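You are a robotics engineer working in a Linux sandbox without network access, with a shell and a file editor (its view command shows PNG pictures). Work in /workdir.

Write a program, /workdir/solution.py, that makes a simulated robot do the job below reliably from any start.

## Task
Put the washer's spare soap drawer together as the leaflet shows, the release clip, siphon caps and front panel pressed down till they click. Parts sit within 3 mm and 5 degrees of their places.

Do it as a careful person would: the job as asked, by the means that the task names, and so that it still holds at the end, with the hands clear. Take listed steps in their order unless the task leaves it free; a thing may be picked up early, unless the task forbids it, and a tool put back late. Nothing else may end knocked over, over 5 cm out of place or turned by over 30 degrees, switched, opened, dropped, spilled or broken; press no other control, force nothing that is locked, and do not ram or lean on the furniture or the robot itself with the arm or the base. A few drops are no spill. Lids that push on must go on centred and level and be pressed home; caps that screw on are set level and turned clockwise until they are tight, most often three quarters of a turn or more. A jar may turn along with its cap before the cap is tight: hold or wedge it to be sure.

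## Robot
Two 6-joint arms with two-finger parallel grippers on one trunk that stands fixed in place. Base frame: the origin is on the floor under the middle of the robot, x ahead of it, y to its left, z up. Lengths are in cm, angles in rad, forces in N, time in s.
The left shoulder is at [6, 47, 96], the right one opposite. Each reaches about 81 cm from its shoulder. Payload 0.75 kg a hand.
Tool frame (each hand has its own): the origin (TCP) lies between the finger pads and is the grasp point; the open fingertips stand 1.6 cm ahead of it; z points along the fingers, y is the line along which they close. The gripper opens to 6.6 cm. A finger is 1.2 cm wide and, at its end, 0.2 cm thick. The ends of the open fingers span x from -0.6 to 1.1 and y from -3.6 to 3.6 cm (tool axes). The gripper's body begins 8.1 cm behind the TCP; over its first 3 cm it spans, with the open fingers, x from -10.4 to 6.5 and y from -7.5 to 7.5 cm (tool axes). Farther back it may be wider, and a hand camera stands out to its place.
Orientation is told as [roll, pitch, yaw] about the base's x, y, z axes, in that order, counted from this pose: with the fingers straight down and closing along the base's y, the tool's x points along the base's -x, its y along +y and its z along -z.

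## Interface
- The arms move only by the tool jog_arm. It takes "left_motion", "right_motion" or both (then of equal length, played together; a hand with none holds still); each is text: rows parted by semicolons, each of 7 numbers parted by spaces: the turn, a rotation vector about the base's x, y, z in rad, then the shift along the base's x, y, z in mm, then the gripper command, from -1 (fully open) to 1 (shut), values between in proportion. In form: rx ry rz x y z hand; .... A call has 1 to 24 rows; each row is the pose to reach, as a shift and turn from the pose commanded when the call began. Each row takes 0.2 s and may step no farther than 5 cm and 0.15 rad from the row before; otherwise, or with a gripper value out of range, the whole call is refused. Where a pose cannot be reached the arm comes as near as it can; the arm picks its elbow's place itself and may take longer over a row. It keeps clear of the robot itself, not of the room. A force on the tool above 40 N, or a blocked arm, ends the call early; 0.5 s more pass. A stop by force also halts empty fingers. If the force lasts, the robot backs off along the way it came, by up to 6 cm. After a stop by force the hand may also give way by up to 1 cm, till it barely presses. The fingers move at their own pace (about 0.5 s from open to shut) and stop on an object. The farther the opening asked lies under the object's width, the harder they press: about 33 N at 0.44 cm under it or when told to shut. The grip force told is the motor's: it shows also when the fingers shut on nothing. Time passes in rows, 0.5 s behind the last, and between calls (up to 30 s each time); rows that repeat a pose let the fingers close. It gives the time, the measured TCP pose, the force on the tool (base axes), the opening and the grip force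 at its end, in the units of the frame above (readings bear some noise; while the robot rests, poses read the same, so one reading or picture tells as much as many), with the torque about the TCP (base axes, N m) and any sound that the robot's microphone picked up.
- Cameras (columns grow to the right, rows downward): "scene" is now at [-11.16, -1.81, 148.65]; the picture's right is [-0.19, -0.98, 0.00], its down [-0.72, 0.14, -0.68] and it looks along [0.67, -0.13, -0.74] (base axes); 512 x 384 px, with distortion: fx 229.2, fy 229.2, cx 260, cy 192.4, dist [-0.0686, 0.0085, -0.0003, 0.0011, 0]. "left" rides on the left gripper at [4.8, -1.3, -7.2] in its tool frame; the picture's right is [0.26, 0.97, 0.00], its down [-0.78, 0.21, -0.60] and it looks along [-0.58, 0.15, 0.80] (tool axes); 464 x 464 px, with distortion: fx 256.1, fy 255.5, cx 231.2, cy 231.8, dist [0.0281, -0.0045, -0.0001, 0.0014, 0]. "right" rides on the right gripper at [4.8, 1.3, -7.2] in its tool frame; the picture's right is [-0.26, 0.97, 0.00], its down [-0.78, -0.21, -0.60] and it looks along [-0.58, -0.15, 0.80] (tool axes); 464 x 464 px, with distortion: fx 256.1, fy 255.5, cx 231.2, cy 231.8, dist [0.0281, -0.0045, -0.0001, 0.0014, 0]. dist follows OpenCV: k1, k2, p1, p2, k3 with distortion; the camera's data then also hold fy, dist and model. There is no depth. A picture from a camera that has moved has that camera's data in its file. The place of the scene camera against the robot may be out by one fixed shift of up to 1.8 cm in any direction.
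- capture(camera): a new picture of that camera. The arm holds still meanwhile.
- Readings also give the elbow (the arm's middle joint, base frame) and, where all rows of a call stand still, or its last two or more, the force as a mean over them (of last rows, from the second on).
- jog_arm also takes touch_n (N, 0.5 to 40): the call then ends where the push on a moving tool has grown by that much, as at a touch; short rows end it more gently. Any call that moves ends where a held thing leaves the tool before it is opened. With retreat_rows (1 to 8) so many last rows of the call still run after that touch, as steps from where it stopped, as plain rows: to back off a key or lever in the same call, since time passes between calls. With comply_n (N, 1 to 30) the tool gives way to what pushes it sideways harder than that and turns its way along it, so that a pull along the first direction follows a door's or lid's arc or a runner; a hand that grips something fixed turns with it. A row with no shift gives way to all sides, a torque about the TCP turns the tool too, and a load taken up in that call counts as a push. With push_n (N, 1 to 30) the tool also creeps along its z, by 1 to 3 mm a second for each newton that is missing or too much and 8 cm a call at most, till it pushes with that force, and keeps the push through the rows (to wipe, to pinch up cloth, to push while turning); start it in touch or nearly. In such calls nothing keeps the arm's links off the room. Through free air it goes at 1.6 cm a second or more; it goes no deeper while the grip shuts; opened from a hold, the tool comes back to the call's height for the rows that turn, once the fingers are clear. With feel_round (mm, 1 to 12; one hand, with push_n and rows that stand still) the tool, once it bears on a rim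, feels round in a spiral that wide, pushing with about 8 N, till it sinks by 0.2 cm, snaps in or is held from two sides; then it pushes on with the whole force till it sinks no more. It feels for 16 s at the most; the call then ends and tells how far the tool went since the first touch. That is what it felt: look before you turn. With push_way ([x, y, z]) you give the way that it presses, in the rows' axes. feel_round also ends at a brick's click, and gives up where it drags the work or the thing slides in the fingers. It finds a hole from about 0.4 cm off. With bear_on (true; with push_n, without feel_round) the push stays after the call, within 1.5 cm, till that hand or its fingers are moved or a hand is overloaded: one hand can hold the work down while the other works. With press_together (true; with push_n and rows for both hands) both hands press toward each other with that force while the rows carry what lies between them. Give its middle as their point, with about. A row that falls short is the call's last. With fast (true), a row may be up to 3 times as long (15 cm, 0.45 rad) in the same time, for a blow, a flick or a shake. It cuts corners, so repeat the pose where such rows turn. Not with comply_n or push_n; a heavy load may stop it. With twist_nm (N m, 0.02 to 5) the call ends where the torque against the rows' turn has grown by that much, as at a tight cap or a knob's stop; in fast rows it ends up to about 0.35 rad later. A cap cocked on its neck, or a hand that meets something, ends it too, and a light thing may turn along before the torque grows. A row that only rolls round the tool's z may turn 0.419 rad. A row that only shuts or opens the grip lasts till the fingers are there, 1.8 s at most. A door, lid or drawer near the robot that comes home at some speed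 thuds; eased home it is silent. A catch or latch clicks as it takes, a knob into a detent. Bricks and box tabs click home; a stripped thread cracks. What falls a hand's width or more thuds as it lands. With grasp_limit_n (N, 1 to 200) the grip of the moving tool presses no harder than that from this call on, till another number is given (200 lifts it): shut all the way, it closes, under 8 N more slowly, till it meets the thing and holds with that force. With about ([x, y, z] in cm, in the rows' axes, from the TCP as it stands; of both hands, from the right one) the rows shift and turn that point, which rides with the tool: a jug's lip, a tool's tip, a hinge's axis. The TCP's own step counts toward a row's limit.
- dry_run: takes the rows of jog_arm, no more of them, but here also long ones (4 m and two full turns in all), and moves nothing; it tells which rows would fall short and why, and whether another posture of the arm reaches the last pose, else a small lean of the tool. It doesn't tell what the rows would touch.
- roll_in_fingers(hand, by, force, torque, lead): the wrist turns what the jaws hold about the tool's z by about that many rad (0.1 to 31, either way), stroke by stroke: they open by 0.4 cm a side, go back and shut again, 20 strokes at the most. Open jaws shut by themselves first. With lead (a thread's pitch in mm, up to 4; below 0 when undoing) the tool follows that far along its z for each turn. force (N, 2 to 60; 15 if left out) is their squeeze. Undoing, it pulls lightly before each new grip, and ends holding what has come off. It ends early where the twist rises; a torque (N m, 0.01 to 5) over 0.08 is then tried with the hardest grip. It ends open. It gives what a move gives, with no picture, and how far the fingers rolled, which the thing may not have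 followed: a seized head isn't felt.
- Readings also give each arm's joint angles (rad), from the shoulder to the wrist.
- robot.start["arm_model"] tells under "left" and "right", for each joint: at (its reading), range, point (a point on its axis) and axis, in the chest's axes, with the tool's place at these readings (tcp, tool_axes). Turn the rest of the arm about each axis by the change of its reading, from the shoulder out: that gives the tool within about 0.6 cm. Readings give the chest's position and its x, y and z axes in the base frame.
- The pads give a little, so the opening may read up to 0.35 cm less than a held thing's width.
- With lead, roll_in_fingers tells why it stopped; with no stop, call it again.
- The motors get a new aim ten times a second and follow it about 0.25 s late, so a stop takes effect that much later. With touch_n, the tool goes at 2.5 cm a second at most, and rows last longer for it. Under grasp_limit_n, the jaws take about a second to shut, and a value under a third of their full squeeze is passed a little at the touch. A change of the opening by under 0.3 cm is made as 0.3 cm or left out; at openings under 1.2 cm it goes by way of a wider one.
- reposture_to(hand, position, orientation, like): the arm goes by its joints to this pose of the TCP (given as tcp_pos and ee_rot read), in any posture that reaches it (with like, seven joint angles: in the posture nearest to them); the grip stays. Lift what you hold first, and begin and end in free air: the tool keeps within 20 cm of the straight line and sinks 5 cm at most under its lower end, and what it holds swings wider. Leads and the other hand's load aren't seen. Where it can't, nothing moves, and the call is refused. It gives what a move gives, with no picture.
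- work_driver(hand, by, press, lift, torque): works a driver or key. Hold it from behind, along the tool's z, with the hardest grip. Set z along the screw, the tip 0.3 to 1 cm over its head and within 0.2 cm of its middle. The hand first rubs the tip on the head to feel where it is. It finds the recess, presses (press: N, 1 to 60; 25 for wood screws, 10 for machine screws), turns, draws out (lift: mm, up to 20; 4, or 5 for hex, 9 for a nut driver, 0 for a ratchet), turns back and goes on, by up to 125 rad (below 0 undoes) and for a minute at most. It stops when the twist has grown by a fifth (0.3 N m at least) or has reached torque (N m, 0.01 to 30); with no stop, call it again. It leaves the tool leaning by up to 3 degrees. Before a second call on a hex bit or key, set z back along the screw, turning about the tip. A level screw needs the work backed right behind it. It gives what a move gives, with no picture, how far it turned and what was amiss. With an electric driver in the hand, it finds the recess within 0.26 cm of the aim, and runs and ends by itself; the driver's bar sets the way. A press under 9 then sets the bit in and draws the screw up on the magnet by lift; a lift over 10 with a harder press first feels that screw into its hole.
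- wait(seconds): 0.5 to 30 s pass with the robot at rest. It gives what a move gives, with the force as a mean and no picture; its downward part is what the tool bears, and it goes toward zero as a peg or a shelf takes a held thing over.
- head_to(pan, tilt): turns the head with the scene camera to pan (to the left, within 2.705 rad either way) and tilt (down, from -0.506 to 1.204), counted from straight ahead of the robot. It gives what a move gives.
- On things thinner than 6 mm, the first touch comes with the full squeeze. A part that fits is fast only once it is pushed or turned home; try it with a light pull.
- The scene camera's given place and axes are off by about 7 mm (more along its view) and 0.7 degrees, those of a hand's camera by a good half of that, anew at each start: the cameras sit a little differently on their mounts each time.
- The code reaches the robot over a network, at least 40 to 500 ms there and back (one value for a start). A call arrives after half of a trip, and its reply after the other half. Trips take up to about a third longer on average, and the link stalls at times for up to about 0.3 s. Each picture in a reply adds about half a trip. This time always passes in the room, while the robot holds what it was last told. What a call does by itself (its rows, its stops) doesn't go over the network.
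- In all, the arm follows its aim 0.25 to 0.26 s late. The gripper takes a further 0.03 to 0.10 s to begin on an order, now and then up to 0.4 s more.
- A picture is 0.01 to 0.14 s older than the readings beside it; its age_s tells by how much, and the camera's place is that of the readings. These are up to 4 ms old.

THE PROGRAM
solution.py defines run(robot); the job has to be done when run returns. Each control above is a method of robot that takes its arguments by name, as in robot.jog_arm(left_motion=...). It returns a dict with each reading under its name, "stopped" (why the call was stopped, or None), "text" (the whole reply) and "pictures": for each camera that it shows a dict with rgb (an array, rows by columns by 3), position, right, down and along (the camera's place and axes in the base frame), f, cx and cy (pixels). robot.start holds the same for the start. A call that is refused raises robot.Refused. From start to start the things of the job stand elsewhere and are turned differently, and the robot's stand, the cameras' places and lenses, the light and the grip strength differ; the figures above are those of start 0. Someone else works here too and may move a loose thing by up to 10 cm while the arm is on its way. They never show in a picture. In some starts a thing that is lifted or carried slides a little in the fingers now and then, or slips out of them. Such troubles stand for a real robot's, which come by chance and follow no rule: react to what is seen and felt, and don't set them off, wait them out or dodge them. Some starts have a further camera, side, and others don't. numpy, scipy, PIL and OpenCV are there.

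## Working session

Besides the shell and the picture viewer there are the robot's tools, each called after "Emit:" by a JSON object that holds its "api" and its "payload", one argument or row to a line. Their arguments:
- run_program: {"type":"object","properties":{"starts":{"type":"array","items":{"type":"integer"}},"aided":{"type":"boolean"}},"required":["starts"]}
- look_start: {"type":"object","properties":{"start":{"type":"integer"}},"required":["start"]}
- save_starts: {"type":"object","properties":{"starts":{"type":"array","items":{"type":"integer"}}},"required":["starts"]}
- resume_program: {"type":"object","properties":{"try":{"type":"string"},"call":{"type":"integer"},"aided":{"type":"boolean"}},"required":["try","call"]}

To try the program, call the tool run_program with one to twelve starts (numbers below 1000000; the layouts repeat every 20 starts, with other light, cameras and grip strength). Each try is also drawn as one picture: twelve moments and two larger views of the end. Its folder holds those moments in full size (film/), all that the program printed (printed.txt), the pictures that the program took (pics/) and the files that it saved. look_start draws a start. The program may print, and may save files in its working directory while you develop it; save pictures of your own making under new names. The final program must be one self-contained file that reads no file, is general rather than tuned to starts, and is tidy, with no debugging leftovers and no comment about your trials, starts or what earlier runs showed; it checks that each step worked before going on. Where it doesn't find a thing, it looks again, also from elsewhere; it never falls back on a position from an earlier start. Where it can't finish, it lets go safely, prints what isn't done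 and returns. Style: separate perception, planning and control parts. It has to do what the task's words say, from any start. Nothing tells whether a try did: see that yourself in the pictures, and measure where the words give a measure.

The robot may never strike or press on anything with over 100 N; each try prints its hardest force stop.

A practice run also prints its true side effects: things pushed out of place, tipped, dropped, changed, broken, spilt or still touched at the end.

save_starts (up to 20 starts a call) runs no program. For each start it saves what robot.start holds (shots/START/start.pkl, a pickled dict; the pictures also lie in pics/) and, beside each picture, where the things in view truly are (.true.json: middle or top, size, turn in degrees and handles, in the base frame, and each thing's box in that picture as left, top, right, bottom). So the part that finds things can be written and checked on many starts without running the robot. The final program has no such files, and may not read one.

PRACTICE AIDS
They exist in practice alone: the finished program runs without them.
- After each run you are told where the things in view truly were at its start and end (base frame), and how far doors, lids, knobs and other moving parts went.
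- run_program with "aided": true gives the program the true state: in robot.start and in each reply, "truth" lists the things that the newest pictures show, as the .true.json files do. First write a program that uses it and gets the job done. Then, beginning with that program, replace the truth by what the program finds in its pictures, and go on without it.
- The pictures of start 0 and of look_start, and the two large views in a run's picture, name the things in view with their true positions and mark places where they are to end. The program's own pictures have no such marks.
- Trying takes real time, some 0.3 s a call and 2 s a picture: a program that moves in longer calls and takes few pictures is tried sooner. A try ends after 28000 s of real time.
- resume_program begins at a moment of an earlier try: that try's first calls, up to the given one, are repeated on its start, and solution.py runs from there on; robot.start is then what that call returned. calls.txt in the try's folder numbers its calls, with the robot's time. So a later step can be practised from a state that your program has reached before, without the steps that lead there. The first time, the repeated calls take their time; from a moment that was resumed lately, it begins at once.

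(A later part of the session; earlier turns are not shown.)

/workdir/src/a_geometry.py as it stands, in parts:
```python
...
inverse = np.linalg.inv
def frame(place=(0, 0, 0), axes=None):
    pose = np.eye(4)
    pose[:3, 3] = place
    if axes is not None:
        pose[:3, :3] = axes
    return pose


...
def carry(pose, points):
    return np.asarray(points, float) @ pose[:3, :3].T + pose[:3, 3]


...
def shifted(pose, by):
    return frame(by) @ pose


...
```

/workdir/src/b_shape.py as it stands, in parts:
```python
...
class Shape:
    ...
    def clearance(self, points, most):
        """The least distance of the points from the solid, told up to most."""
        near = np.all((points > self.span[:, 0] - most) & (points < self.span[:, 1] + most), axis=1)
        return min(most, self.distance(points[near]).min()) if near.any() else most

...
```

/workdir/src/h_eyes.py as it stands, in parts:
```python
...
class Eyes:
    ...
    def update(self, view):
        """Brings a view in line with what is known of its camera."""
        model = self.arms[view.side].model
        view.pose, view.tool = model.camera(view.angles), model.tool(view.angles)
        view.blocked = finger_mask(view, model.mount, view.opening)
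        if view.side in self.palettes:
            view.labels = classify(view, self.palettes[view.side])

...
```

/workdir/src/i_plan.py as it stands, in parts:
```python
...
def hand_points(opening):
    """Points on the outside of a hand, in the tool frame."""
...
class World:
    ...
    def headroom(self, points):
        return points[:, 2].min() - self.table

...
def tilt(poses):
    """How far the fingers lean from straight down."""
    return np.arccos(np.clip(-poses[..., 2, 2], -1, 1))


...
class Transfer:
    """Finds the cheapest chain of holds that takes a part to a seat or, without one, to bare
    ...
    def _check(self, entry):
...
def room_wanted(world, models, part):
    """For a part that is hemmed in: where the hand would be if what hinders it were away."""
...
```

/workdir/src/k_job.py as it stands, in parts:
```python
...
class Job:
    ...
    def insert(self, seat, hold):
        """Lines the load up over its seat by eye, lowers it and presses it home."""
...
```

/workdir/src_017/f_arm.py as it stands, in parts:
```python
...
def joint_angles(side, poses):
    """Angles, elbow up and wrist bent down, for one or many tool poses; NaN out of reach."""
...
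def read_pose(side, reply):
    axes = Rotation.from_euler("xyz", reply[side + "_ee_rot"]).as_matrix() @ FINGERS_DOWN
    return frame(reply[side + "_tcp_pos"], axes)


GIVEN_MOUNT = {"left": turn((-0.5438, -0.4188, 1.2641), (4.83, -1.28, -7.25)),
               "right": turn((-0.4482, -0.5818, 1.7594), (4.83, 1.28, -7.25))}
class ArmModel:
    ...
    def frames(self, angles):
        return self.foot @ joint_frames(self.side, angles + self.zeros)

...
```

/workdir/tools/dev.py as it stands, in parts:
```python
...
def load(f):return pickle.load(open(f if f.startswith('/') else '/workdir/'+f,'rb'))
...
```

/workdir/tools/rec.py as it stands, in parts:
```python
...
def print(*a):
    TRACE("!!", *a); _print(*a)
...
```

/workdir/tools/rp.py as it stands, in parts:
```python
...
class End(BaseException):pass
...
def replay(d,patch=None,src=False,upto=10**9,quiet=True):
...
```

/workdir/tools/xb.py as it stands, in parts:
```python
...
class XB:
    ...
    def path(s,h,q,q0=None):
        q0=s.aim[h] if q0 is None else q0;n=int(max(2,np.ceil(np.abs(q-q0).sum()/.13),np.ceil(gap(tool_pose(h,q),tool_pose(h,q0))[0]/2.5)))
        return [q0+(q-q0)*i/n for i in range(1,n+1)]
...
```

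```bash
cd /workdir && cat src/a_geometry.py src/f_arm.py src/e_hand.py; cat tools/plansim.py; cat tools/rp.py
```

```text
import contextlib
import copy
import functools
import itertools

import cv2
import numpy as np
from scipy import ndimage
from scipy.spatial import ConvexHull
from scipy.spatial.transform import Rotation


# ======================================================================================
# Rigid motions: 4 x 4 matrices, lengths in cm
# ======================================================================================

X, Y, Z = np.eye(3)
inverse = np.linalg.inv


def frame(place=(0, 0, 0), axes=None):
    pose = np.eye(4)
    pose[:3, 3] = place
    if axes is not None:
        pose[:3, :3] = axes
    return pose


def turn(vector, place=(0, 0, 0)):
    """The pose turned by a rotation vector and standing at a place."""
    return frame(place, cv2.Rodrigues(np.asarray(vector, float))[0])


def carry(pose, points):
    return np.asarray(points, float) @ pose[:3, :3].T + pose[:3, 3]


def turn_of(pose):
    return Rotation.from_matrix(pose[:3, :3]).as_rotvec()


def gap(a, b):
    """Distance and angle between two poses."""
    return np.linalg.norm(a[:3, 3] - b[:3, 3]), np.linalg.norm(turn_of(inverse(a) @ b))


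def between(a, b, share):
    """The pose that share of the straight way from a to b."""
    return frame(a[:3, 3] + share * (b - a)[:3, 3], turn(share * turn_of(b @ inverse(a)))[:3, :3] @ a[:3, :3])


def box_skin(span, spacing):
    """Points on the faces of the box (x0, x1, y0, y1, z0, z1)."""
    ends = np.reshape(span, (3, 2))
    ticks = [np.linspace(low, high, int(np.ceil((high - low) / spacing)) + 1) for low, high in ends]
    points = np.array(list(itertools.product(*ticks)))
    return points[np.isclose(points[:, :, None], ends).any(axis=(1, 2))]


def shifted(pose, by):
    return frame(by) @ pose


def heading(vector):
    return np.arctan2(vector[1], vector[0])


def wrap(angle):
    return (angle + np.pi) % (2 * np.pi) - np.pi


def unit(vectors):
    return vectors / np.maximum(np.linalg.norm(vectors, axis=-1, keepdims=True), 1e-12)




# ======================================================================================
# The arms' kinematics. Angles: waist, shoulder, elbow, forearm roll, wrist pitch, wrist roll
# ======================================================================================

SIDES = ("left", "right")
SHOULDER = {"left": np.array([6.0, 47, 96]), "right": np.array([6.0, -47, 96])}
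UPPER_ARM, FOREARM, HAND = np.array([5.955, 0, 30]), 30.0, 19.97
JOINT_AXES = np.array([Z, Y, Y, Z, Y, Z])
JOINT_STEPS = np.array([0 * Z, 0 * Z, UPPER_ARM, FOREARM * Z, 0 * Z, 0 * Z])
FINGERS_DOWN = np.diag([-1.0, 1, -1])


def joint_frames(side, angles):
    """The frame of each joint, and last that of the tool."""
    frames = [frame(SHOULDER[side])]
    for axis, step, angle in zip(JOINT_AXES, JOINT_STEPS, angles):
        frames.append(frames[-1] @ turn(axis * angle, step))
    return np.array(frames[1:] + [frames[-1] @ frame(HAND * Z)])


def tool_pose(side, angles):
    return joint_frames(side, angles)[-1]


def jacobian(frames, point):
    """Turn of the tool and shift of a point that rides on it, per radian of each joint."""
    axes = np.einsum("nij,nj->ni", frames[:6, :3, :3], JOINT_AXES)
    return np.c_[axes, np.cross(axes, point - frames[:6, :3, 3])].T


def joint_angles(side, poses):
    """Angles, elbow up and wrist bent down, for one or many tool poses; NaN out of reach."""
    axes = poses[..., :3, :3]
    x, y, z = np.moveaxis(poses[..., :3, 3] - HAND * axes[..., 2] - SHOULDER[side], -1, 0)
    upper, crook = np.linalg.norm(UPPER_ARM), np.arctan2(UPPER_ARM[0], UPPER_ARM[2])
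    cosine = (x * x + y * y + z * z - upper ** 2 - FOREARM ** 2) / (2 * upper * FOREARM)
    bend = np.arccos(np.where(np.abs(cosine) <= 1, cosine, np.nan))
    waist = np.arctan2(y, x)
    lean = np.arctan2(np.hypot(x, y), z) - np.arctan2(FOREARM * np.sin(bend), upper + FOREARM * np.cos(bend))
    out = np.stack([np.cos(waist), np.sin(waist), 0 * x], axis=-1)
    cos, sin = np.cos(lean + bend)[..., None], np.sin(lean + bend)[..., None]
    wrist = np.stack([cos * out - sin * Z, np.cross(Z, out), sin * out + cos * Z], axis=-2) @ axes
    return np.stack([waist, lean - crook, bend + crook, np.arctan2(wrist[..., 1, 2], wrist[..., 0, 2]),
                     np.arccos(np.clip(wrist[..., 2, 2], -1, 1)),
                     np.arctan2(wrist[..., 2, 1], -wrist[..., 2, 0])], axis=-1)


def mirror(side):
    """The signs with which the robot tells these angles."""
    return np.array([-1, 1, 1, -1, 1, -1] if side == "left" else [1] * 6)


def read_angles(side, reply):
    return np.delete(reply[side + "_joint angles"], 2) * mirror(side)


def read_pose(side, reply):
    axes = Rotation.from_euler("xyz", reply[side + "_ee_rot"]).as_matrix() @ FINGERS_DOWN
    return frame(reply[side + "_tcp_pos"], axes)


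GIVEN_MOUNT = {"left": turn((-0.5438, -0.4188, 1.2641), (4.83, -1.28, -7.25)),
               "right": turn((-0.4482, -0.5818, 1.7594), (4.83, 1.28, -7.25))}


class ArmModel:
    """Where a hand truly is at given joint readings. Its errors are: the six joints' zeros,
    the turn and shift of the arm's foot, and the turn and shift of the hand on its wrist."""

    SPREAD = np.array([0.04] * 6 + [0.007] * 3 + [0.5] * 3 + [0.004] * 3 + [0.1] * 3)

    def __init__(self, side, mount, errors=np.zeros(18)):
        self.side, self.mount, self.errors = side, mount, errors
        self.zeros = errors[:6]
        self.foot = turn(errors[6:9], errors[9:12] + SHOULDER[side]) @ frame(-SHOULDER[side])
        self.wrist = turn(errors[12:15], errors[15:])

    def frames(self, angles):
        return self.foot @ joint_frames(self.side, angles + self.zeros)

    def tool(self, angles):
        return self.frames(angles)[-1] @ self.wrist

    def camera(self, angles):
        return self.tool(angles) @ self.mount

    def angles(self, poses):
        return joint_angles(self.side, inverse(self.foot) @ poses @ inverse(self.wrist)) - self.zeros


def calibrate(models, sightings, table):
    """Fits the arms' errors, the table's height and the body's places on it to sightings:
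    (side, joint angles, the body's pose in the camera's frame, a label for its place).
    Returns the arms' models, the table's height and the body's pose for each label."""
    places = {label: models[side].camera(angles) @ seen for side, angles, seen, label in sightings}
    start = np.concatenate([models[side].errors for side in SIDES] + [[table]] +
                           [(*pose[:2, 3], heading(pose[:3, 0])) for pose in places.values()])
    expected = np.r_[np.zeros(36), start[36:]]
    spread = np.r_[ArmModel.SPREAD, ArmModel.SPREAD, 3, np.full(3 * len(places), 10)]

    def unpack(values):
        arms = {side: ArmModel(side, models[side].mount, errors) for side, errors in zip(SIDES, values[:36].reshape(2, -1))}
        poses = [turn(Z * yaw, (x, y, values[36])) for x, y, yaw in values[37:].reshape(-1, 3)]
        return arms, values[36], dict(zip(places, poses))

    def misfit(values):
        arms, _, poses = unpack(values)
        errors = [inverse(poses[label]) @ arms[side].camera(angles) @ seen for side, angles, seen, label in sightings]
        return np.ravel([np.r_[cv2.Rodrigues(error[:3, :3])[0][:, 0] / 0.0025, error[:3, 3] / 0.04] for error in errors])

    values, prior = start, np.diag(spread ** -2.0)
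    for _ in range(3):
        now = misfit(values)
        slopes = np.array([(misfit(values + 1e-4 * nudge) - now) / 1e-4 for nudge in np.eye(len(values))]).T
        weights = np.ones(len(now))
        for _ in range(6):
            step = np.linalg.solve(slopes.T * weights @ slopes + prior, prior @ (expected - values) - slopes.T @ (weights * now))
            weights = np.repeat(1 / (1 + np.mean((now + slopes @ step).reshape(-1, 6) ** 2, axis=1) / 4), 6)
        values = values + step
    return unpack(values)
# ======================================================================================
# Perception: the fingers in the hand's own picture
# ======================================================================================

WIDEST = 6.6
# Straight edges of the finger on the tool's +y side, y counted from its tip's inner edge.
FINGER_EDGES = np.array([
    [(-0.221, 0.01, 1.748), (0.790, 0.01, 1.748)], [(-0.221, 0.01, 1.748), (-2.601, 0.649, -5)],
    [(0.790, 0.01, 1.748), (1.669, 0.533, -3)], [(0.753, 0.252, 1.748), (1.740, 2.209, -3)],
    [(0.163, 0.18, -0.055), (-1.579, 0.649, -5)], [(0.163, 0.18, -0.055), (0.753, 0.46, -3)]])
# Cross-sections of that finger: z, then its spans in x and in y.
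FINGER_SECTIONS = np.array([(1.75, -0.22, 0.79, 0.0, 0.26), (-3.0, -1.9, 1.75, 0.45, 2.25),
                            (-4.2, -2.4, 2.3, 0.55, 4.2), (-6.0, -3.0, 3.3, 0.7, 4.2)])


def finger_corners(opening, side):
    """Corners of a finger's cross-sections in the tool frame."""
    return np.array([[(x, side * (y + opening / 2), z) for x in (x0, x1) for y in (y0, y1)]
                     for z, x0, x1, y0, y1 in FINGER_SECTIONS])


def finger_mask(view, mount, opening):
    mask = np.zeros((view.height, view.width), np.uint8)
    for side in (-1, 1):
        corners = finger_corners(opening, side)
        for near, far in zip(corners, corners[1:]):
            points = np.concatenate([near + share * (far - near) for share in np.linspace(0, 1, 6)])
            outline = cv2.convexHull(np.round(view.pixels(carry(inverse(mount), points))).astype(np.int32))
            cv2.fillConvexPoly(mask, outline, 1)
    return cv2.dilate(mask, cv2.getStructuringElement(cv2.MORPH_ELLIPSE, (9, 9))) > 0


def find_mount(views, nominal):
    """The camera's true pose in the tool frame, from where the open fingers appear."""
    fingers = Shape(lines=[(edge + WIDEST / 2 * Y) * (1, side, 1) for side in (-1, 1) for edge in FINGER_EDGES],
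                    step=0.1)
    views = [copy.copy(view) for view in views]
    for view in views:
        view.pose, view.blocked = nominal, np.zeros_like(view.blocked)
    leeway = [0.005] * 3 + [0.3] * 3
    sideways = (-0.8, -0.4, 0, 0.4, 0.8)
    tries = [fit_shape(views[:1], fingers, frame(nominal[:3, :3] @ off), leeway, nominal, reaches=(10, 6, 3, 2))
             for off in itertools.product(sideways, sideways, (-0.7, 0, 0.7))]
    best = max(tries, key=lambda fit: fit.count)
    return inverse(fit_shape(views, fingers, best.pose, leeway, nominal, reaches=(3, 2, 2)).pose) @ nominal


exec(open('/workdir/tools/sv.py').read())
class G:
    leaflet=66
    def __init__(s,y):s.y=y
    def room(s,p):return np.minimum.reduce([p[...,0]-21,s.leaflet-p[...,0],p[...,1]-s.y+28,s.y+26-p[...,1]])
    def clearance(s,p):return np.hypot(np.maximum(s.y+26-p[:,1],0),np.maximum(p[:,2]-78.8,0)).min()
def true_world(n):
    w=true_things(n)
    D=[t for f in sorted(glob.glob(f'/workdir/shots/{n}/pics/*.true.json')) for t in json.load(open(f))['things']]
    y=min(t['centre'][1] for t in D if 'box' in t['name'] or 'tin' in t['name'])
    w.ground=G(y-3.5-26);w.ground.leaflet=max(66,w.body.pose[0,3]+13);return w
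def desc(ch):return '['+' '.join(f'{h.side[0]}{np.degrees(tilt(h.tool)):.0f}' for h in ch)+(f' w{ch[-1].grasp.width} d{ch[-1].drop}' if ch else '')+']'
def simulate(w,M):
    s='';ok=True;total=0
    def park(b,ko):
        ch,c=Transfer(w,M,b,keep_out=ko).plan()
        if ch:b.pose=ch[-1].pose
        return f' aside {b.name[:4]}'+desc(ch),bool(ch)
    def doslide(sl):
        if sl.blockers:return park(sl.blockers[0],sl.distance)
        d=sl.poses[-1][:2,3]-w.body.pose[:2,3];t=f' SLIDE {d} {np.degrees(turn_of(sl.poses[-1]@inverse(w.body.pose))[2]):.0f} {desc([sl.hold])}'
        w.move_body(sl.poses[-1]);return t,True
    for seat in SEATS:
        for it in range(7):
            sl=plan_slide(w,M)
            if sl:t,ok=doslide(sl)
            else:
                part,ch,c=min([(p,*Transfer(w,M,p,seat).plan()) for p in w.loose if p.kind is seat.kind],key=lambda p:p[2])
                if ch:
                    s+=f' {seat.name[:4]} {c:.1f}{desc(ch)};';part.pose=w.home(seat);part.seat=seat;break
                hand=room_wanted(w,M,part);t,ok=f' NOHOLD {part.name} {part.middle}',False
                if hand is not None:
                    o=[o for o in w.loose if o is not part and o.kind.shape.clearance(carry(inverse(o.pose),hand),2)<1]
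                    if o:t,ok=park(o[0],lambda p:np.linalg.norm(p-part.middle[:2],axis=-1)-9)
                    else:
                        sl=plan_slide(w,M,hand) if w.clearance(hand,[part])<1 else None
                        if sl:t,ok=doslide(sl)
                        else:t+=' (no slide)'
                    t=' ROOM'+t
            s+=t
            if not ok:return s+' FAIL'
        else:return s+' LOOP FAIL'
    return s
if __name__=='__main__':
    M={h:ArmModel(h,GIVEN_MOUNT[h]) for h in SIDES}
    for n in map(int,sys.argv[1:]):
        t=time.time();s=simulate(true_world(n),M);print(n,s,f'{time.time()-t:.0f}s',flush=True)
"""replay(dir, patch=None, src=None): runs the recorded solution (or src) against the recorded replies; returns its namespace"""
import pickle,sys,glob,os,re,traceback,io,contextlib
os.environ['OMP_NUM_THREADS']='1'
import numpy as np,cv2
class End(BaseException):pass
class Fake:
    class Refused(Exception):pass
    def __init__(s,log,upto):s.log=log;s.start=log[0][2];s.i=0;s.upto=upto
    def __getattr__(s,name):
        def call(**k):
            s.i+=1
            if s.i>=min(len(s.log),s.upto) :raise End('end at %d'%s.i)
            if s.log[s.i][0]!=name:raise End(f'diverged at {s.i}: {name} vs {s.log[s.i][0]}')
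            if isinstance(s.log[s.i][2],str):raise s.Refused(s.log[s.i][2])
            return s.log[s.i][2]
        return call
def replay(d,patch=None,src=False,upto=10**9,quiet=True):
    d=glob.glob('/workdir/runs/'+d)[0]
    code=''.join(open(f).read() for f in sorted(glob.glob('/workdir/src/*.py'))) if src else open(d+'/solution.py').read().split('# ---- development only')[0]
    ns={'TRACE':(lambda *a:None) if quiet else print,'SAY':(lambda *a:None) if quiet else print};exec(compile(code,'sol','exec'),ns);f=Fake(pickle.load(open(d+'/rec.pkl','rb')),upto);ns['fake']=f
    J=ns['Job'];i0=J.__init__
    def init(s,r):i0(s,r);ns['job']=s
    J.__init__=init
    if patch:patch(ns)
    np.set_printoptions(precision=2,suppress=True,linewidth=200)
    if quiet:ns['print']=lambda *a,**k:None
    try:ns['run'](f)
    except (End,Exception) as e:
        tb=e.__traceback__;ns['frames']={}
        while tb:ns['frames'][tb.tb_frame.f_code.co_name]=tb.tb_frame.f_locals;tb=tb.tb_next
        print('replay:',repr(e))
    return ns
def overlay(ns,view,items,z=2,crop=None,title=''):
    im=view.rgb[:,:,::-1].copy();im[view.blocked]*=0.8
    im=np.clip((im/np.percentile(im,99))**0.8*230,0,255)
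    im=cv2.resize(im.astype(np.uint8),None,fx=z,fy=z,interpolation=cv2.INTER_CUBIC);allp=[]
    for k,(sh,T) in enumerate(items):
        px=ns['seen_edges'](view,sh,T,[o for j,o in enumerate(items) if j!=k])[1];allp.append(px)
        for u,v in px:cv2.circle(im,(int(((u+.5)*z-.5)*16),int(((v+.5)*z-.5)*16)),11,[(255,255,0),(0,255,255),(255,0,255),(0,0,255)][min(k,3)],-1,cv2.LINE_AA,4)
    if crop:
        c=np.array(crop[1:]) if len(crop)>1 else (allp[0].min(0)+allp[0].max(0))/2 if len(allp[0]) else np.array([232,232])
        im=cv2.getRectSubPix(im,(int(crop[0]*z),)*2,tuple(np.round(c*z)-.5))
    cv2.putText(im,title,(5,16),0,.5,(0,255,255),1);return im
def sheet(ims,cols,out='/workdir/v/a.png'):
    ims=list(ims)
    while len(ims)%cols:ims.append(ims[0]*0)
    cv2.imwrite(out,np.vstack([np.hstack(ims[i:i+cols]) for i in range(0,len(ims),cols)]))
```

```bash
cd /workdir && cat runs/019_start48/printed.txt | head -30; cat runs/019_start55/printed.txt | head -30; cat > /tmp/t11.py <<'E'
import sys;sys.path.insert(0,'/workdir/tools')
from rp import *
def patch(ns):
    def mr(s,part):raise End('room')
    ns['Job'].make_room=mr
ns=replay(sys.argv[1],patch);globals().update({k:v for k,v in ns.items() if not k.startswith('__') and k!='print'})
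w=job.world;M=job.eyes.models;p=frames['advance']['part'];seat=frames['advance']['seat']
T=Transfer(w,M,p,seat);n0=np.flatnonzero(T.node==0)
for e in n0:
    T._check(e);h=T.checked[e]
    hand=carry(h.tool,hand_points(3.4))
    print(round(57.3*tilt(h.tool)),'ground',w.ground.clearance(hand[hand[:,2]<89]),'head',w.headroom(hand),[round(t.kind.shape.clearance(carry(inverse(t.pose),hand),3),1) for t in w.things])
print(room_wanted(w,M,p) is None)
E
timeout 500 python3 /tmp/t11.py 019_start48
```

```text
release clip: no hand gets at the release clip
release clip: no hand gets at the release clip
release clip: no hand gets at the release clip
release clip: no hand gets at the release clip
release clip: no release clip is to be seen
release clip: no hand gets at the release clip
release clip: no release clip is to be seen
Stopping: the release clip could not be put in. Not done: release clip, softener insert, bleach insert, softener's siphon cap, bleach's siphon cap, front panel.
calls 228 pics 62 cpu 108
bleach's siphon cap: the siphon cap is no longer there
bleach's siphon cap: no hand gets at the siphon cap
bleach's siphon cap: no hand gets at the siphon cap
bleach's siphon cap: no hand gets at the siphon cap
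bleach's siphon cap: no hand gets at the siphon cap
bleach's siphon cap: no hand gets at the siphon cap
bleach's siphon cap: no hand gets at the siphon cap
Stopping: the bleach's siphon cap could not be put in. Not done: bleach's siphon cap, front panel.
calls 260 pics 66 cpu 71
replay: End('room')
40 ground 0.0 head 0.6453114103649682 [3, 3, np.float64(0.5), 3, np.float64(2.0), np.float64(-0.0), np.float64(0.1), 3]
30 ground 0.0 head 0.6668396490052686 [3, 3, np.float64(0.5), 3, 3, np.float64(0.1), np.float64(0.3), 3]
20 ground 0.0 head 0.7091150719499808 [3, 3, np.float64(0.5), 3, 3, np.float64(0.7), np.float64(0.3), 3]
10 ground 0.0 head 0.7708531618653609 [3, 3, np.float64(0.5), 3, 3, np.float64(1.6), np.float64(0.3), 3]
40 ground 0.0 head 1.1453093727956087 [3, 3, np.float64(0.5), 3, np.float64(2.4), np.float64(-0.0), np.float64(0.3), 3]
30 ground 0.0 head 1.1668376114359091 [3, 3, np.float64(0.5), 3, 3, np.float64(0.2), np.float64(0.3), 3]
20 ground 0.0 head 1.2091130343806213 [3, 3, np.float64(0.5), 3, 3, np.float64(1.0), np.float64(0.3), 3]
10 ground 0.0 head 1.2708511242960014 [3, 3, np.float64(0.5), 3, 3, np.float64(1.8), np.float64(0.4), 3]
20 ground 0.0 head 0.7057045613947679 [3, 3, np.float64(0.5), 3, 3, np.float64(1.3), np.float64(0.2), 3]
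30 ground 0.0 head 0.6618485876973352 [3, 3, np.float64(0.5), 3, 3, np.float64(0.5), np.float64(0.2), 3]
40 ground 0.0 head 0.6388914491765405 [3, 3, np.float64(0.5), 3, np.float64(2.9), np.float64(0.1), np.float64(0.3), 3]
50 ground 0.0 head 0.6375306868695247 [3, 3, np.float64(0.5), 3, np.float64(1.4), np.float64(-0.0), np.float64(0.1), 3]
10 ground 0.0 head 1.2691247911309063 [3, 3, np.float64(0.5), 3, 3, np.float64(2.4), np.float64(0.5), 3]
20 ground 0.0 head 1.2057025238254084 [3, 3, np.float64(0.5), 3, 3, np.float64(1.6), np.float64(0.3), 3]
30 ground 0.0 head 1.1618465501279616 [3, 3, np.float64(0.5), 3, 3, np.float64(0.7), np.float64(0.3), 3]
40 ground 0.0 head 1.138889411607181 [3, 3, np.float64(0.5), 3, 3, np.float64(0.1), np.float64(0.3), 3]
50 ground 0.0 head 1.137528649300151 [3, 3, np.float64(0.5), 3, np.float64(1.7), np.float64(-0.0), np.float64(0.3), 3]
60 ground 0.0 head 0.4942680176497305 [3, 3, np.float64(0.5), 3, np.float64(0.2), np.float64(-0.0), np.float64(0.4), 3]
True
```

View /workdir/v/b.png

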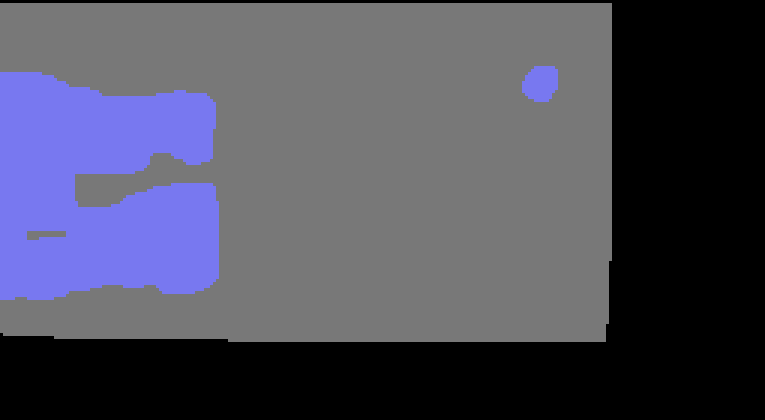

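```bash
cd /workdir && cat tools/tr.sh; grep -n "" runs/019_start41/trace.txt | grep -v "^[0-9]*:[0-9 ]*     \[" | cut -c1-170 | tail -150
```

```text
#!/bin/sh
# tr.sh run [from-pattern] : condensed trace
grep -v "^    \[\|held 0\|pic$\|  fits\|  body \|   settle" /workdir/runs/$1/trace.txt | cut -c1-125 | awk -v pat="$2" '$0~pat{p=1} p'
419:  held 0.62 97 [ 0.02  0.03 -0.02] [ 0.37 -0.4   0.01]
420:  body 0.57 330 [-0.02  0.    0.05] [0.   0.   0.01]
421:  miss [0.15 0.2  4.77] [-0.91  0.41 -0.14]
422:   settle 3 0.9
423:# 463 pic
424:  held 0.59 93 [-0.01 -0.02  0.01] [-0.02  0.33 -0.05]
425:  body 0.55 330 [ 0.02  0.02 -0.01] [ 0.   -0.    0.01]
426:  miss [-0.08  0.03  3.26] [ 0.77 -0.46 -0.18]
427:    [-0.14 -0.05  2.48] 0 [-0.3 -1.2  2.5]
428:    [-0.05 -0.02  2.08] 0.1 [-0.9  0.1  3.9]
429:    [ 0.   -0.03  1.43] 0 [ 2.  -1.9  3.1]
430:    [ 0.   -0.02  0.89] 0 [-1.1  0.   3.6]
431:    [-0.01 -0.01  0.45] 0.06 [ 3.2 -2.7  4.3]
432:    [-0.06  0.01 -0.06] 0.0 [-1.1  0.8  2.8]
433:# 471 pic
434:  held 0.55 36 [-0.04  0.03 -0.  ] [0.6  0.27 0.09]
435:  body 0.62 289 [-0.12  0.06 -0.02] [ 0.01 -0.    0.01]
436:  miss [0.06 0.   0.04] [ 0.45 -0.66  0.44]
437:  press 14 [-0.05  0.1  -0.15] [ 5.1 -4.1 15.6] 0.924
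438:  press 24 [-0.06  0.12 -0.16] [-6.2  4.4 24. ] 0.948
439:# 474 jog_arm snap None False
440:  press 34 [-0.08  0.13 -0.29] [11.7 -8.7 33.9] 0.971
441:  clicked True drop 0.0
442:# 478 pic
443:  body 0.59 394 [-0.15  0.1  -0.01] [0.01 0.   0.02]
444:  fits [-0.08  0.61 81.92 -0.08  0.61 81.92]
445:  seating siphon cap [-0.08 -0.02 -0.08] 1.0
446:front panel [('l', 45, 1.95), ('l', 50, 1.95), ('l', 20, 1.4), ('l', 20, 1.4)] t 880.2
447:# 481 pic
448:   settle 1 0.4
449:    [-0.08  0.11  2.77] 0 [-4.4  3.5  3.3]
450:    [0.01 0.04 2.54] 0.27 [1.  0.6 2.4]
451:    [-0.07  0.09  1.93] 0.16 [-4.8  5.5  3.8]
452:    [-0.16  0.18  1.28] 0.01 [-8.1  9.7  3.1]
453:    [-0.11  0.14  0.79] 0.02 [-9.3  9.2  3.8]
454:    [-0.02  0.03  0.28] 0.01 [-9.8  9.5  3.6]
455:    [-0.02  0.03  0.07] 0.07 [-7.   6.3  3.6]
456:  grasp [-0.02  0.03  0.07] opening 1.79 1.95
457:# 491 pic
458:  held 0.53 132 [-0.05 -0.01 -0.03] [ 0.09  0.41 -0.24]
459:# 494 pic
460:  held 0.62 156 [-0.02 -0.05 -0.09] [-0.91  0.21 -0.21]
461:   settle 1 0.8
462:    [-0.02 -0.15  0.74] 0 [ 1.1 -1.   2.1]
463:    [-0.06 -0.08  0.24] 0.0 [ 1.9 -1.9  1.2]
464:    [-0.03 -0.02  0.06] 0.06 [ 0.1 -0.4  3.7]
465:  down [-0.03 -0.02  0.06]
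466:front panel [('l', 20, 1.4), ('l', 20, 1.4)] t 920.3
467:# 503 pic
468:   settle 1 0.9
469:    [0.05 0.03 3.16] 0 [ 1.4 -0.7  3.6]
470:    [0.04 0.05 2.7 ] 0.04 [ 1.4 -0.7  2.6]
471:    [ 0.1  -0.02  2.19] 0.04 [ 2.3 -1.4  2.8]
472:    [0.05 0.   1.6 ] 0 [ 2.5 -1.5  2.7]
473:    [ 0.09 -0.02  1.13] 0.03 [ 2.1 -2.3  3.6]
474:    [ 0.11 -0.03  0.66] 0.06 [ 1.7 -1.   3.7]
475:    [-0.03  0.04  0.25] 0.15 [ 2.2 -1.   3.6]
476:    [0.01 0.03 0.01] 0.15 [ 2.  -1.6  3.9]
477:  grasp [0.01 0.03 0.01] opening 1.33 1.4
478:# 514 pic
479:  held 0.51 119 [-0.05 -0.    0.  ] [ 0.34 -0.02 -0.08]
480:# 516 jog_arm None stopped in row 1 (left hand): the held thing left the tool; the commanded pose is now the measured one False
481:!! front panel: stopped in row 1 (left hand): the held thing left the tool; the commanded pose is now the measured one
482:search ['front panel'] [33.8  23.   75.84]
483:# 519 pic
484:search ['front panel'] [32.2  24.6  75.84]
485:# 522 pic
486:search ['front panel'] [38.6  19.8  75.84]
487:# 524 pic
488:front panel [('l', 20, 1.4), ('l', 20, 1.4)] t 956.8
489:# 528 pic
490:   settle 2 0.2
491:    [ 0.03 -0.    3.09] 0.11 [ 1.4 -0.5  3. ]
492:    [ 0.04 -0.    2.58] 0.11 [ 0.8 -1.6  3.4]
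493:    [ 0.08 -0.02  2.14] 0.17 [ 2.3 -0.4  3.9]
494:    [ 0.12 -0.01  1.59] 0.11 [ 1.3 -0.8  3.3]
495:    [0.06 0.01 1.11] 0.13 [ 2.2 -1.   4.1]
496:    [ 0.05 -0.    0.6 ] 0.12 [ 1.8 -0.9  2.9]
497:    [-0.01  0.04  0.09] 0.11 [ 1.4 -1.9  2.9]
498:    [-0.04  0.05 -0.1 ] 0.04 [-0.7  0.2  2.5]
499:  grasp [-0.04  0.05 -0.1 ] opening 1.33 1.4
500:# 540 pic
501:  held 0.55 127 [-0.01 -0.    0.01] [0.23 0.03 0.05]
502:# 544 pic
503:  held 0.54 124 [ 0.01 -0.02 -0.04] [-0.05  0.21 -0.02]
504:  body 0.51 598 [-0.04  0.01 -0.06] [-0.01 -0.    0.01]
505:  miss [0.1  0.05 6.86] [0.34 0.97 1.18]
506:   settle 2 0.7
507:# 547 pic
508:  held 0.57 133 [-0.01  0.01 -0.03] [0.15 0.21 0.03]
509:  body 0.48 541 [-0.02  0.01  0.03] [ 0.02 -0.01  0.02]
510:  miss [-0.18 -0.06  5.22] [ 0.4   0.17 -0.59]
511:   settle 5 0.9
512:# 553 pic
513:  held 0.57 133 [0.01 0.01 0.01] [ 0.03 -0.05  0.04]
514:  body 0.45 562 [-0.    0.03 -0.04] [0.01 0.02 0.  ]
515:  miss [ 0.18 -0.13  5.49] [-0.04 -0.3   0.73]
516:   settle 2 1.0
517:# 556 pic
518:  held 0.59 136 [-0. -0.  0.] [-0.01 -0.    0.02]
519:  body 0.49 536 [-0.   -0.08 -0.01] [ 0.01 -0.05  0.01]
520:  miss [-0.26  0.12  5.25] [-0.39  0.   -0.93]
521:   settle 4 1.0
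522:# 561 pic
523:  held 0.57 129 [-0.   -0.02 -0.01] [-0.13  0.2  -0.06]
524:  body 0.45 567 [-0.02  0.06 -0.02] [ 0.01 -0.    0.01]
525:  miss [ 0.2  -0.23  5.18] [0.39 0.19 0.76]
526:    [ 0.08 -0.08  4.57] 0.04 [-1.1  0.5  1.9]
527:    [ 0.06 -0.06  4.05] 0.03 [ 1.  -1.4  1.5]
528:    [ 0.15 -0.04  3.69] 0.17 [ 3.6 -3.3  2.8]
529:    [ 0.13 -0.01  3.22] 0.2 [ 1.8 -2.5  2. ]
530:    [ 0.12 -0.03  2.7 ] 0.18 [ 2.  -2.6  2.5]
531:    [-0.03  0.1   2.09] 0.06 [-0.7 -0.3  2.7]
532:    [-0.    0.06  1.58] 0.05 [ 1.8 -1.4  3.5]
533:    [-0.02  0.05  1.08] 0.06 [ 1.1 -2.2  3.2]
534:    [0.01 0.   0.54] 0.02 [ 2.4 -2.   2.9]
535:    [ 0.03 -0.01  0.18] 0.16 [ 2.1 -1.8  2.8]
536:    [ 0.02  0.01 -0.06] 0.1 [ 1.6 -0.8  4.2]
537:# 574 pic
538:  held 0.63 107 [0.   0.02 0.01] [ 0.17 -0.03  0.03]
539:  body 0.44 324 [-0.21  0.   -0.02] [-0.01 -0.02  0.  ]
540:  miss [ 0.04 -0.    0.08] [0.7  0.25 0.09]
541:# 575 jog_arm snap None False
542:  press 14 [ 0.    0.04 -0.11] [-3.5  4.5 20. ] 0.978
543:  clicked True drop 0.0
544:# 579 pic
545:  body 0.57 835 [-0.02  0.04  0.12] [ 0.01 -0.03  0.  ]
546:  fits [ -0.     0.66 165.7   -0.     0.66 165.7 ]
547:  seating front panel [-0.01  0.04 -0.  ] 0.6
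548:# 581 pic
549:  body 0.48 1375 [ 0.04  0.04 -0.11] [ 0.01 -0.    0.01]
550:# 583 pic
551:  body 0.54 1542 [ 0.01  0.   -0.03] [-0.    0.    0.01]
552:# 585 pic
553:  body 0.44 1182 [-0.02  0.    0.03] [ 0.01 -0.01  0.01]
554:  fits [  0.02   0.53 214.88   0.03   0.53 222.46]
555:  seating detergent gate [0.   0.04 0.02] 1.1
556:  fits [ -0.     0.35 368.72  -0.     0.35 368.72]
557:  seating release clip [-0.04  0.01 -0.  ] 1.4
558:  fits [ -0.01   0.66 593.13   0.     0.65 621.2 ]
559:  seating softener insert [-0.03  0.05 -0.01] 0.6
560:  fits [  0.01   0.65 383.16  -0.     0.64 429.37]
561:  seating bleach insert [-0.1  -0.01 -0.  ] 0.9
562:  fits [ -0.08   0.54 284.79  -0.07   0.55 284.67]
563:  seating siphon cap [ 0.01  0.07 -0.08] 0.6
564:  fits [ -0.05   0.5  182.88  -0.03   0.5  183.86]
565:  seating siphon cap [-0.05  0.04 -0.05] 0.1
566:  fits [ -0.08   0.55 228.64  -0.08   0.55 228.64]
567:  seating front panel [-0.03 -0.01 -0.08] 0.7
568:!! calls 588 pics 107 cpu 87
```

```bash
cd /workdir && cat src/d_view.py src/b_shape.py; cat tools/rec.py tools/seeb.py
```

```text
# ======================================================================================
# Perception: pictures, and fitting shapes to their edges
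# ======================================================================================

class View:
    """One picture. `pose` is the best knowledge of the camera's place in the base frame."""

    def __init__(self, picture):
        self.rgb = picture["rgb"].astype(np.float32)
        self.height, self.width = self.rgb.shape[:2]
        self.focal = np.array([picture["f"], picture.get("fy", picture["f"])])
        self.centre = np.array([picture["cx"], picture["cy"]])
        self.lens = np.array(picture.get("dist", np.zeros(5)), float)
        axes = np.array([picture["right"], picture["down"], picture["along"]]).T
        self.pose = frame(picture["position"], Rotation.from_matrix(axes).as_matrix())
        self.blocked = np.zeros((self.height, self.width), bool)
        smooth = cv2.GaussianBlur(self.rgb, (0, 0), 0.6)
        level = cv2.GaussianBlur(self.rgb.mean(axis=2), (0, 0), 8)[..., None]
        self.slopes = [cv2.Scharr(smooth, -1, *order) / 32 / (0.35 * np.sqrt(level + 10))
                       for order in ((1, 0), (0, 1))]

    def pixels(self, points):
        """Pixels of points that are given in the camera's frame."""
        flat = np.clip(points[:, :2] / np.maximum(points[:, 2:], 0.1), -1.8, 1.8)
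        k1, k2, p1, p2, k3 = self.lens
        x, y = flat.T
        r2 = x * x + y * y
        skew = np.c_[2 * p1 * x * y + p2 * (r2 + 2 * x * x), p1 * (r2 + 2 * y * y) + 2 * p2 * x * y]
        return (flat * (1 + r2 * (k1 + r2 * (k2 + r2 * k3)))[:, None] + skew) * self.focal + self.centre

    def rays(self, pixels):
        """Directions, in the camera's frame, in which pixels look."""
        matrix = np.array([[self.focal[0], 0, self.centre[0]], [0, self.focal[1], self.centre[1]], [0, 0, 1]])
        flat = cv2.undistortPoints(np.array(pixels, float).reshape(-1, 1, 2), matrix, self.lens)[:, 0]
        return np.c_[flat, np.ones(len(flat))]

    def shows(self, pixels, margin=3):
        inside = np.all((pixels > margin) & (pixels < np.array([self.width, self.height]) - 1 - margin), axis=1)
        cells = np.round(pixels * inside[:, None]).astype(int)
        return inside & ~self.blocked[cells[:, 1], cells[:, 0]]

    def sample(self, image, pixels, mode=cv2.INTER_LINEAR):
        return cv2.remap(image, pixels.astype(np.float32), None, mode, borderMode=cv2.BORDER_REPLICATE)

    def edge_peaks(self, pixels, normals, signs, reach, keep=4):
        """The strongest edges across each pixel, as offsets and as weights from 0 to 1.
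        Where a sign is given, only edges that get paler that way count."""
        steps = np.arange(-reach - 1, reach + 2)
        along = np.c_[-normals[:, 1], normals[:, 0]]
        grid = pixels[:, None] + steps[:, None] * normals[:, None]
        gx, gy = (sum(self.sample(slope, grid + side * along[:, None], cv2.INTER_CUBIC) for side in (-1.3, 0, 1.3)) / 3
                  for slope in self.slopes)
        across = gx * normals[:, :1, None] + gy * normals[:, 1:, None]
        askew = np.linalg.norm(gx * along[:, :1, None] + gy * along[:, 1:, None], axis=2)
        signed = across @ (1.0, 0.35, 0.35) * signs[:, None]
        strength = np.where(signs[:, None] == 0, np.linalg.norm(across, axis=2), signed)
        before, here, after = strength[:, :-2], strength[:, 1:-1], strength[:, 2:]
        offsets = steps[1:-1] + 0.5 * (before - after) / np.minimum(before + after - 2 * here, -1e-6)
        clean = np.where((here > before) & (here >= after), np.maximum(here - askew[:, 1:-1], 0), 0)
        best = np.argsort(-clean, axis=1)[:, :keep]
        clean = np.take_along_axis(clean, best, 1)
        return np.where(clean > 0, np.take_along_axis(offsets, best, 1), 0), clean ** 2 / (clean ** 2 + 1.5 ** 2)


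def seen_edges(view, shape, pose, others=()):
    """The edge points of a shape that a view shows: their places in the base frame, their
    pixels, normals in the picture, signs, and each pixel's move along its normal per cm."""
    to_camera = inverse(view.pose) @ pose
    eye = inverse(to_camera)[:3, 3]
    points, tangents, pale = shape.edges(eye)
    near = carry(to_camera, points)
    pixels = view.pixels(near)
    keep = np.flatnonzero((near[:, 2] > 1) & view.shows(pixels))
    keep = keep[~shape.hides(points[keep], eye)]
    for other, other_pose in others:
        to_other = inverse(other_pose) @ pose
        keep = keep[~other.hides(carry(to_other, points[keep]), carry(to_other, eye), slack=-0.08)]
    near, pixels = near[keep], pixels[keep]
    moves = np.stack([view.pixels(near + 0.01 * axis) - pixels for axis in np.eye(3)], axis=2) / 0.01
    along = np.einsum("nij,nj->ni", moves, tangents[keep] @ to_camera[:3, :3].T)
    normals = unit(np.c_[-along[:, 1], along[:, 0]])
    rates = np.einsum("ni,nij->nj", normals, moves) @ view.pose[:3, :3].T
    signs = np.sign(np.einsum("nj,nj->n", rates, pale[keep] @ pose[:3, :3].T))
    return carry(pose, points[keep]), pixels, normals, signs, rates


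class Fit:
    """A fitted pose, how many of its edge points are in sight, and how many lie on an edge."""

    def __init__(self, pose, on_edge=np.zeros(0), rates=np.zeros((0, 3))):
        self.pose, self.shown, self.count = pose, len(on_edge), on_edge.sum()
        self.share = self.count / max(self.shown, 1)
        self.on_edge, self.rates = on_edge, rates

    def weakest_share(self):
        """The share among the points that would tell a shift, along the level way where it is least."""
        ways = np.radians(range(0, 180, 15))
        telling = (unit(self.rates[:, :2]) @ (np.cos(ways), np.sin(ways))) ** 4
        return np.min((self.on_edge @ telling + 3) / (telling.sum(axis=0) + 6))


def fit_shape(views, shape, start, leeway, about=None, others=(), reaches=(8, 4, 2, 2), riders=()):
    """Moves a shape from its start pose onto the edges in the views. leeway: how far it is
    expected to turn about and shift along the axes of the frame `about` (its own, if none);
    others: shapes that may hide it; riders: shapes that move with it, posed in its frame."""
    about = start if about is None else about
    prior = np.diag(1 / np.square(leeway))
    change, result = np.zeros(6), Fit(start)
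    for reach in reaches:
        rows, offsets, weights = [], [], []
        group = [(shape, result.pose)] + [(rider, result.pose @ offset) for rider, offset in riders]
        for view, member in itertools.product(views, group):
            hiding = [fellow for fellow in group if fellow is not member] + list(others)
            points, pixels, normals, signs, rates = seen_edges(view, *member, hiding)
            if len(points):
                local = rates @ about[:3, :3]
                rows.append(np.c_[np.cross(carry(inverse(about), points) - change[3:], local), local])
                for pile, new in zip((offsets, weights), view.edge_peaks(pixels, normals, signs, reach)):
                    pile.append(new)
        if sum(map(len, rows)) < 8:
            return Fit(start)
        rows, offsets, weights = map(np.concatenate, (rows, offsets, weights))
        step = np.zeros(6)
        for width in np.geomspace(0.6 * reach, max(0.6, 0.2 * reach), 8):
            match = weights * np.exp(-0.5 * ((offsets - (rows @ step)[:, None]) / width) ** 2)
            match /= (match.sum(axis=1, keepdims=True) + 0.25) * (2 * width) ** 2
            step = np.linalg.solve(rows.T * match.sum(axis=1) @ rows + prior,
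                                   rows.T @ (match * offsets).sum(axis=1) - prior @ change)
        change = np.r_[turn_of(turn(step[:3]) @ turn(change[:3])), change[3:] + step[3:]]
        on_edge = (weights * np.exp(-0.5 * ((offsets - (rows @ step)[:, None]) / 0.8) ** 2)).max(axis=1)
        result = Fit(about @ turn(change[:3], change[3:]) @ inverse(about) @ start, on_edge, rows[:, 3:])
    return result


# ======================================================================================
# Shapes: unions of boxes and upright cylinders, with the edges that a camera can see
# ======================================================================================

class Shape:
    """boxes: (x0, x1, y0, y1, z0, z1); rods: (x, y, radius, z0, z1);
    rings: circles drawn on a face, (x, y, radius, z); lines: further edges, (from, to)."""

    def __init__(self, boxes=(), rods=(), rings=(), lines=(), step=0.25, pale_tops=False):
        spans = np.sort(np.array(boxes, float).reshape(-1, 3, 2), axis=2)
        self.low, self.high = spans[:, :, 0], spans[:, :, 1]
        self.rods = np.array(rods, float).reshape(-1, 5)
        self.step = step
        rims = [(x, y, r, z) for x, y, r, z0, z1 in self.rods for z in (z0, z1)]
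        found = [edge for box in zip(self.low, self.high) for edge in self._box_edges(*box, pale_tops)]
        found += [self._circle(*circle) for circle in rims + list(rings)]
        found += [self._line(*np.array(line, float)) for line in lines]
        self.points, self.tangents, self.pale = (np.concatenate(column) for column in zip(*found))
        self.span = np.c_[self.points.min(axis=0), self.points.max(axis=0)]
        self.middle = self.span.mean(axis=1)

    def _line(self, start, end, pale=(0, 0, 0)):
        count = max(1, int(np.linalg.norm(end - start) / self.step))
        points = start + np.outer((np.arange(count) + 0.5) / count, end - start)
        return points, np.tile(unit(end - start), (count, 1)), np.tile(pale, (count, 1))

    def _circle(self, x, y, radius, z):
        angles = np.linspace(0, 2 * np.pi, max(12, int(2 * np.pi * radius / self.step)), endpoint=False)
        out = np.c_[np.cos(angles), np.sin(angles), 0 * angles]
        return (x, y, z) + radius * out, np.cross(Z, out), 0 * out

    def _box_edges(self, low, high, pale_tops):
        """The stretches of a box's edges that are outer edges of the whole shape."""
        for along, side_a, side_b in itertools.product(range(3), (-1, 1), (-1, 1)):
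            a, b = [axis for axis in range(3) if axis != along]
            out_a, out_b = side_a * np.eye(3)[a], side_b * np.eye(3)[b]
            start = np.where(out_a + out_b > 0, high, low)
            end = np.where(np.arange(3) == along, high, start)
            edge = self._line(start, end, -out_a if pale_tops and out_b[2] > 0 else (0, 0, 0))
            probes = (out_a + out_b, out_a - out_b, out_b - out_a)
            free = np.all([self.distance(edge[0] + 0.02 * probe) > 0 for probe in probes], axis=0)
            yield tuple(column[free] for column in edge)

    def thinned(self, step):
        """The same shape with its edge points about that far apart."""
        other, stride = copy.copy(self), round(step / self.step)
        other.points, other.tangents, other.pale = self.points[::stride], self.tangents[::stride], self.pale[::stride]
        other.step = step
        return other

    def distance(self, points):
        """Distance of points from the solid; below zero inside."""
        beyond = np.maximum(self.low - points[:, None], points[:, None] - self.high)
        each = [np.linalg.norm(np.maximum(beyond, 0), axis=2) + np.minimum(beyond.max(axis=2), 0)]
        for x, y, radius, z0, z1 in self.rods:
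            beyond = np.c_[np.hypot(points[:, 0] - x, points[:, 1] - y) - radius,
                           np.maximum(z0 - points[:, 2], points[:, 2] - z1)]
            each.append(np.linalg.norm(np.maximum(beyond, 0), axis=1) + np.minimum(beyond.max(axis=1), 0))
        return np.column_stack(each).min(axis=1)

    def clearance(self, points, most):
        """The least distance of the points from the solid, told up to most."""
        near = np.all((points > self.span[:, 0] - most) & (points < self.span[:, 1] + most), axis=1)
        return min(most, self.distance(points[near]).min()) if near.any() else most

    def hides(self, points, eye, slack=0.02):
        """Whether the solid, shrunk by slack, lies between the eye and each point."""
        rays = points - eye
        rays[np.abs(rays) < 1e-9] = 1e-9
        ends = [(side - eye) / rays[:, None] for side in (self.low + slack, self.high - slack)]
        enter, leave = np.minimum(*ends).max(axis=2), np.maximum(*ends).min(axis=2)
        hidden = ((enter < leave) & (enter < 1) & (leave > 0)).any(axis=1)
        for x, y, radius, z0, z1 in self.rods:
            off = eye[:2] - (x, y)
            a, b = (rays[:, :2] ** 2).sum(axis=1), rays[:, :2] @ off
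            root = np.sqrt(np.maximum(b * b - a * (off @ off - (radius - slack) ** 2), 0))
            ends = [(z - eye[2]) / rays[:, 2] for z in (z0 + slack, z1 - slack)]
            enter = np.maximum((-b - root) / a, np.minimum(*ends))
            leave = np.minimum((-b + root) / a, np.maximum(*ends))
            hidden |= (enter < leave) & (enter < 1) & (leave > 0)
        return hidden

    def edges(self, eye):
        """Edge points with tangents and the way to their pale side, rods' outlines included."""
        found = [(self.points, self.tangents, self.pale)]
        for x, y, radius, z0, z1 in self.rods:
            off = eye[:2] - (x, y)
            spread = np.arccos(min(1, radius / (np.linalg.norm(off) + 1e-9)))
            for angle in heading(off) + np.array([-spread, spread]):
                foot = np.array([x + radius * np.cos(angle), y + radius * np.sin(angle), z0])
                found.append(self._line(foot, foot + (z1 - z0) * Z))
        return [np.concatenate(column) for column in zip(*found)]


def footprint_distance(shape, pose, points):
    """How far points (x, y) lie from the patch of table that a shape covers."""
    corners = carry(pose, list(itertools.product(*shape.span)))[:, :2]
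    centre, size, angle = cv2.minAreaRect(corners.astype(np.float32))
    beyond = np.abs((points - centre) @ turn(Z * np.radians(angle))[:2, :2]) - np.array(size) / 2
    return np.linalg.norm(np.maximum(beyond, 0), axis=-1)


# ---- development only: records every call and reply
import pickle as _pickle, time as _time, traceback as _tb
np.set_printoptions(precision=2, suppress=True, linewidth=200)
class _Rec:
    def __init__(s, robot):
        s._r = robot; s.start = robot.start; s.Refused = robot.Refused; s.log = [("start", {}, robot.start)]
    def __getattr__(s, name):
        def call(**k):
            try:
                o = getattr(s._r, name)(**k)
            except s.Refused as e:
                s.log.append((name, k, str(e))); raise
            s.log.append((name, k, o))
            if o.get("heard") or o.get("stopped") or "out of reach" in o["text"]: TRACE("#", len(s.log) - 1, name, o.get("heard"), o.get("stopped"), "out of reach" in o["text"])
            if name == "capture": TRACE("#", len(s.log) - 1, "pic")
            return o
        return call
_run = run
def run(robot):
    r = _Rec(robot); t = _time.process_time()
    try:
        _run(r)
    except Exception:
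        print(_tb.format_exc()[-1500:])
    finally:
        _pickle.dump(r.log, open("rec.pkl", "wb"))
        print("calls", len(r.log), "pics", sum(n == "capture" for n, _, _ in r.log), "cpu %.0f" % (_time.process_time() - t))
_lines = []
def TRACE(*a):
    _lines.append(" ".join(str(x) for x in a))
def SAY(*a):
    TRACE(*a)
_print = print
def print(*a):
    TRACE("!!", *a); _print(*a)
_run2 = run
def run(robot):
    try:
        _run2(robot)
    finally:
        open("trace.txt", "w").write("\n".join(_lines))
"""seeb.py run call call ... : overlay of all things at these captures (after the following track)"""
import sys;sys.path.insert(0,'/workdir/tools')
from rp import *
ims=[];want=list(map(int,sys.argv[2:]))
def patch(ns):
    E=ns['Eyes'];l0=E.look;F=ns['Link'];c0=F.call;st={}
    def flush():
        if 'v' in st:
            w=ns['job'].world;ims.append(overlay(ns,st.pop('v'),w.solids(),z=1.5 if len(want)>2 else 2,title=str(st['i'])))
    def look(s,arm):
        v=l0(s,arm)
        if ns['fake'].i in want:st.update(v=v,i=ns['fake'].i)
        return v
    def call(s,*a,**k):flush();return c0(s,*a,**k)
    E.look=look;F.call=call
ns=replay(sys.argv[1],patch,upto=max(want)+2)
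sheet(ims,min(3,len(ims)) if len(ims)!=4 else 2,os.environ.get('OUT','/workdir/v/a.png'))
```

```bash
cd /workdir && cat > /tmp/t12.py <<'E'
import pickle,numpy as np
np.set_printoptions(precision=1,suppress=True,linewidth=200)
exec(open('src/a_geometry.py').read());exec(open('src/f_arm.py').read())
L=pickle.load(open('runs/019_start41/rec.pkl','rb'))
q0=None
for i in range(544,564):
    n,k,o=L[i]
    if 'left_tcp_pos' in o:
        q=joint_angles('left',read_pose('left',o))
    else:q=np.full(6,np.nan)
    if q0 is None:q0=q
    s=''
    if n=='capture':
        p=o['pictures']['left'];axes=np.array([p['right'],p['down'],p['along']]).T
        st=L[0][2];off=st['pictures']['left']['position']-(read_pose('left',st)@GIVEN_MOUNT['left'])[:3,3]
        T=shifted(frame(p['position'],Rotation.from_matrix(axes).as_matrix()),-off)@inverse(GIVEN_MOUNT['left'])
        s=(joint_angles('left',T)-q0)*1e3,p.get('age_s')
    print(i,n,o.get('time_s'),(q-q0)*1e3,s)
print(q0)
E
python3 /tmp/t12.py
```

```text
544 capture None [nan nan nan nan nan nan] (array([nan, nan, nan, nan, nan, nan]), 0.049)
545 jog_arm 999.4 [nan nan nan nan nan nan] 
546 jog_arm 1001.8 [nan nan nan nan nan nan] 
547 capture None [nan nan nan nan nan nan] (array([nan, nan, nan, nan, nan, nan]), 0.032)
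548 jog_arm 1004.6 [nan nan nan nan nan nan] 
549 jog_arm 1006.9 [nan nan nan nan nan nan] 
550 jog_arm 1009.2 [nan nan nan nan nan nan] 
551 jog_arm 1011.5 [nan nan nan nan nan nan] 
552 jog_arm 1013.9 [nan nan nan nan nan nan] 
553 capture None [nan nan nan nan nan nan] (array([nan, nan, nan, nan, nan, nan]), 0.051)
554 jog_arm 1016.8 [nan nan nan nan nan nan] 
555 jog_arm 1019.1 [nan nan nan nan nan nan] 
556 capture None [nan nan nan nan nan nan] (array([nan, nan, nan, nan, nan, nan]), 0.037)
557 jog_arm 1021.9 [nan nan nan nan nan nan] 
558 jog_arm 1024.2 [nan nan nan nan nan nan] 
559 jog_arm 1026.6 [nan nan nan nan nan nan] 
560 jog_arm 1028.9 [nan nan nan nan nan nan] 
561 capture None [nan nan nan nan nan nan] (array([nan, nan, nan, nan, nan, nan]), 0.022)
562 jog_arm 1030.5 [nan nan nan nan nan nan] 
563 jog_arm 1031.7 [nan nan nan nan nan nan] 
[nan nan nan nan nan nan]
```

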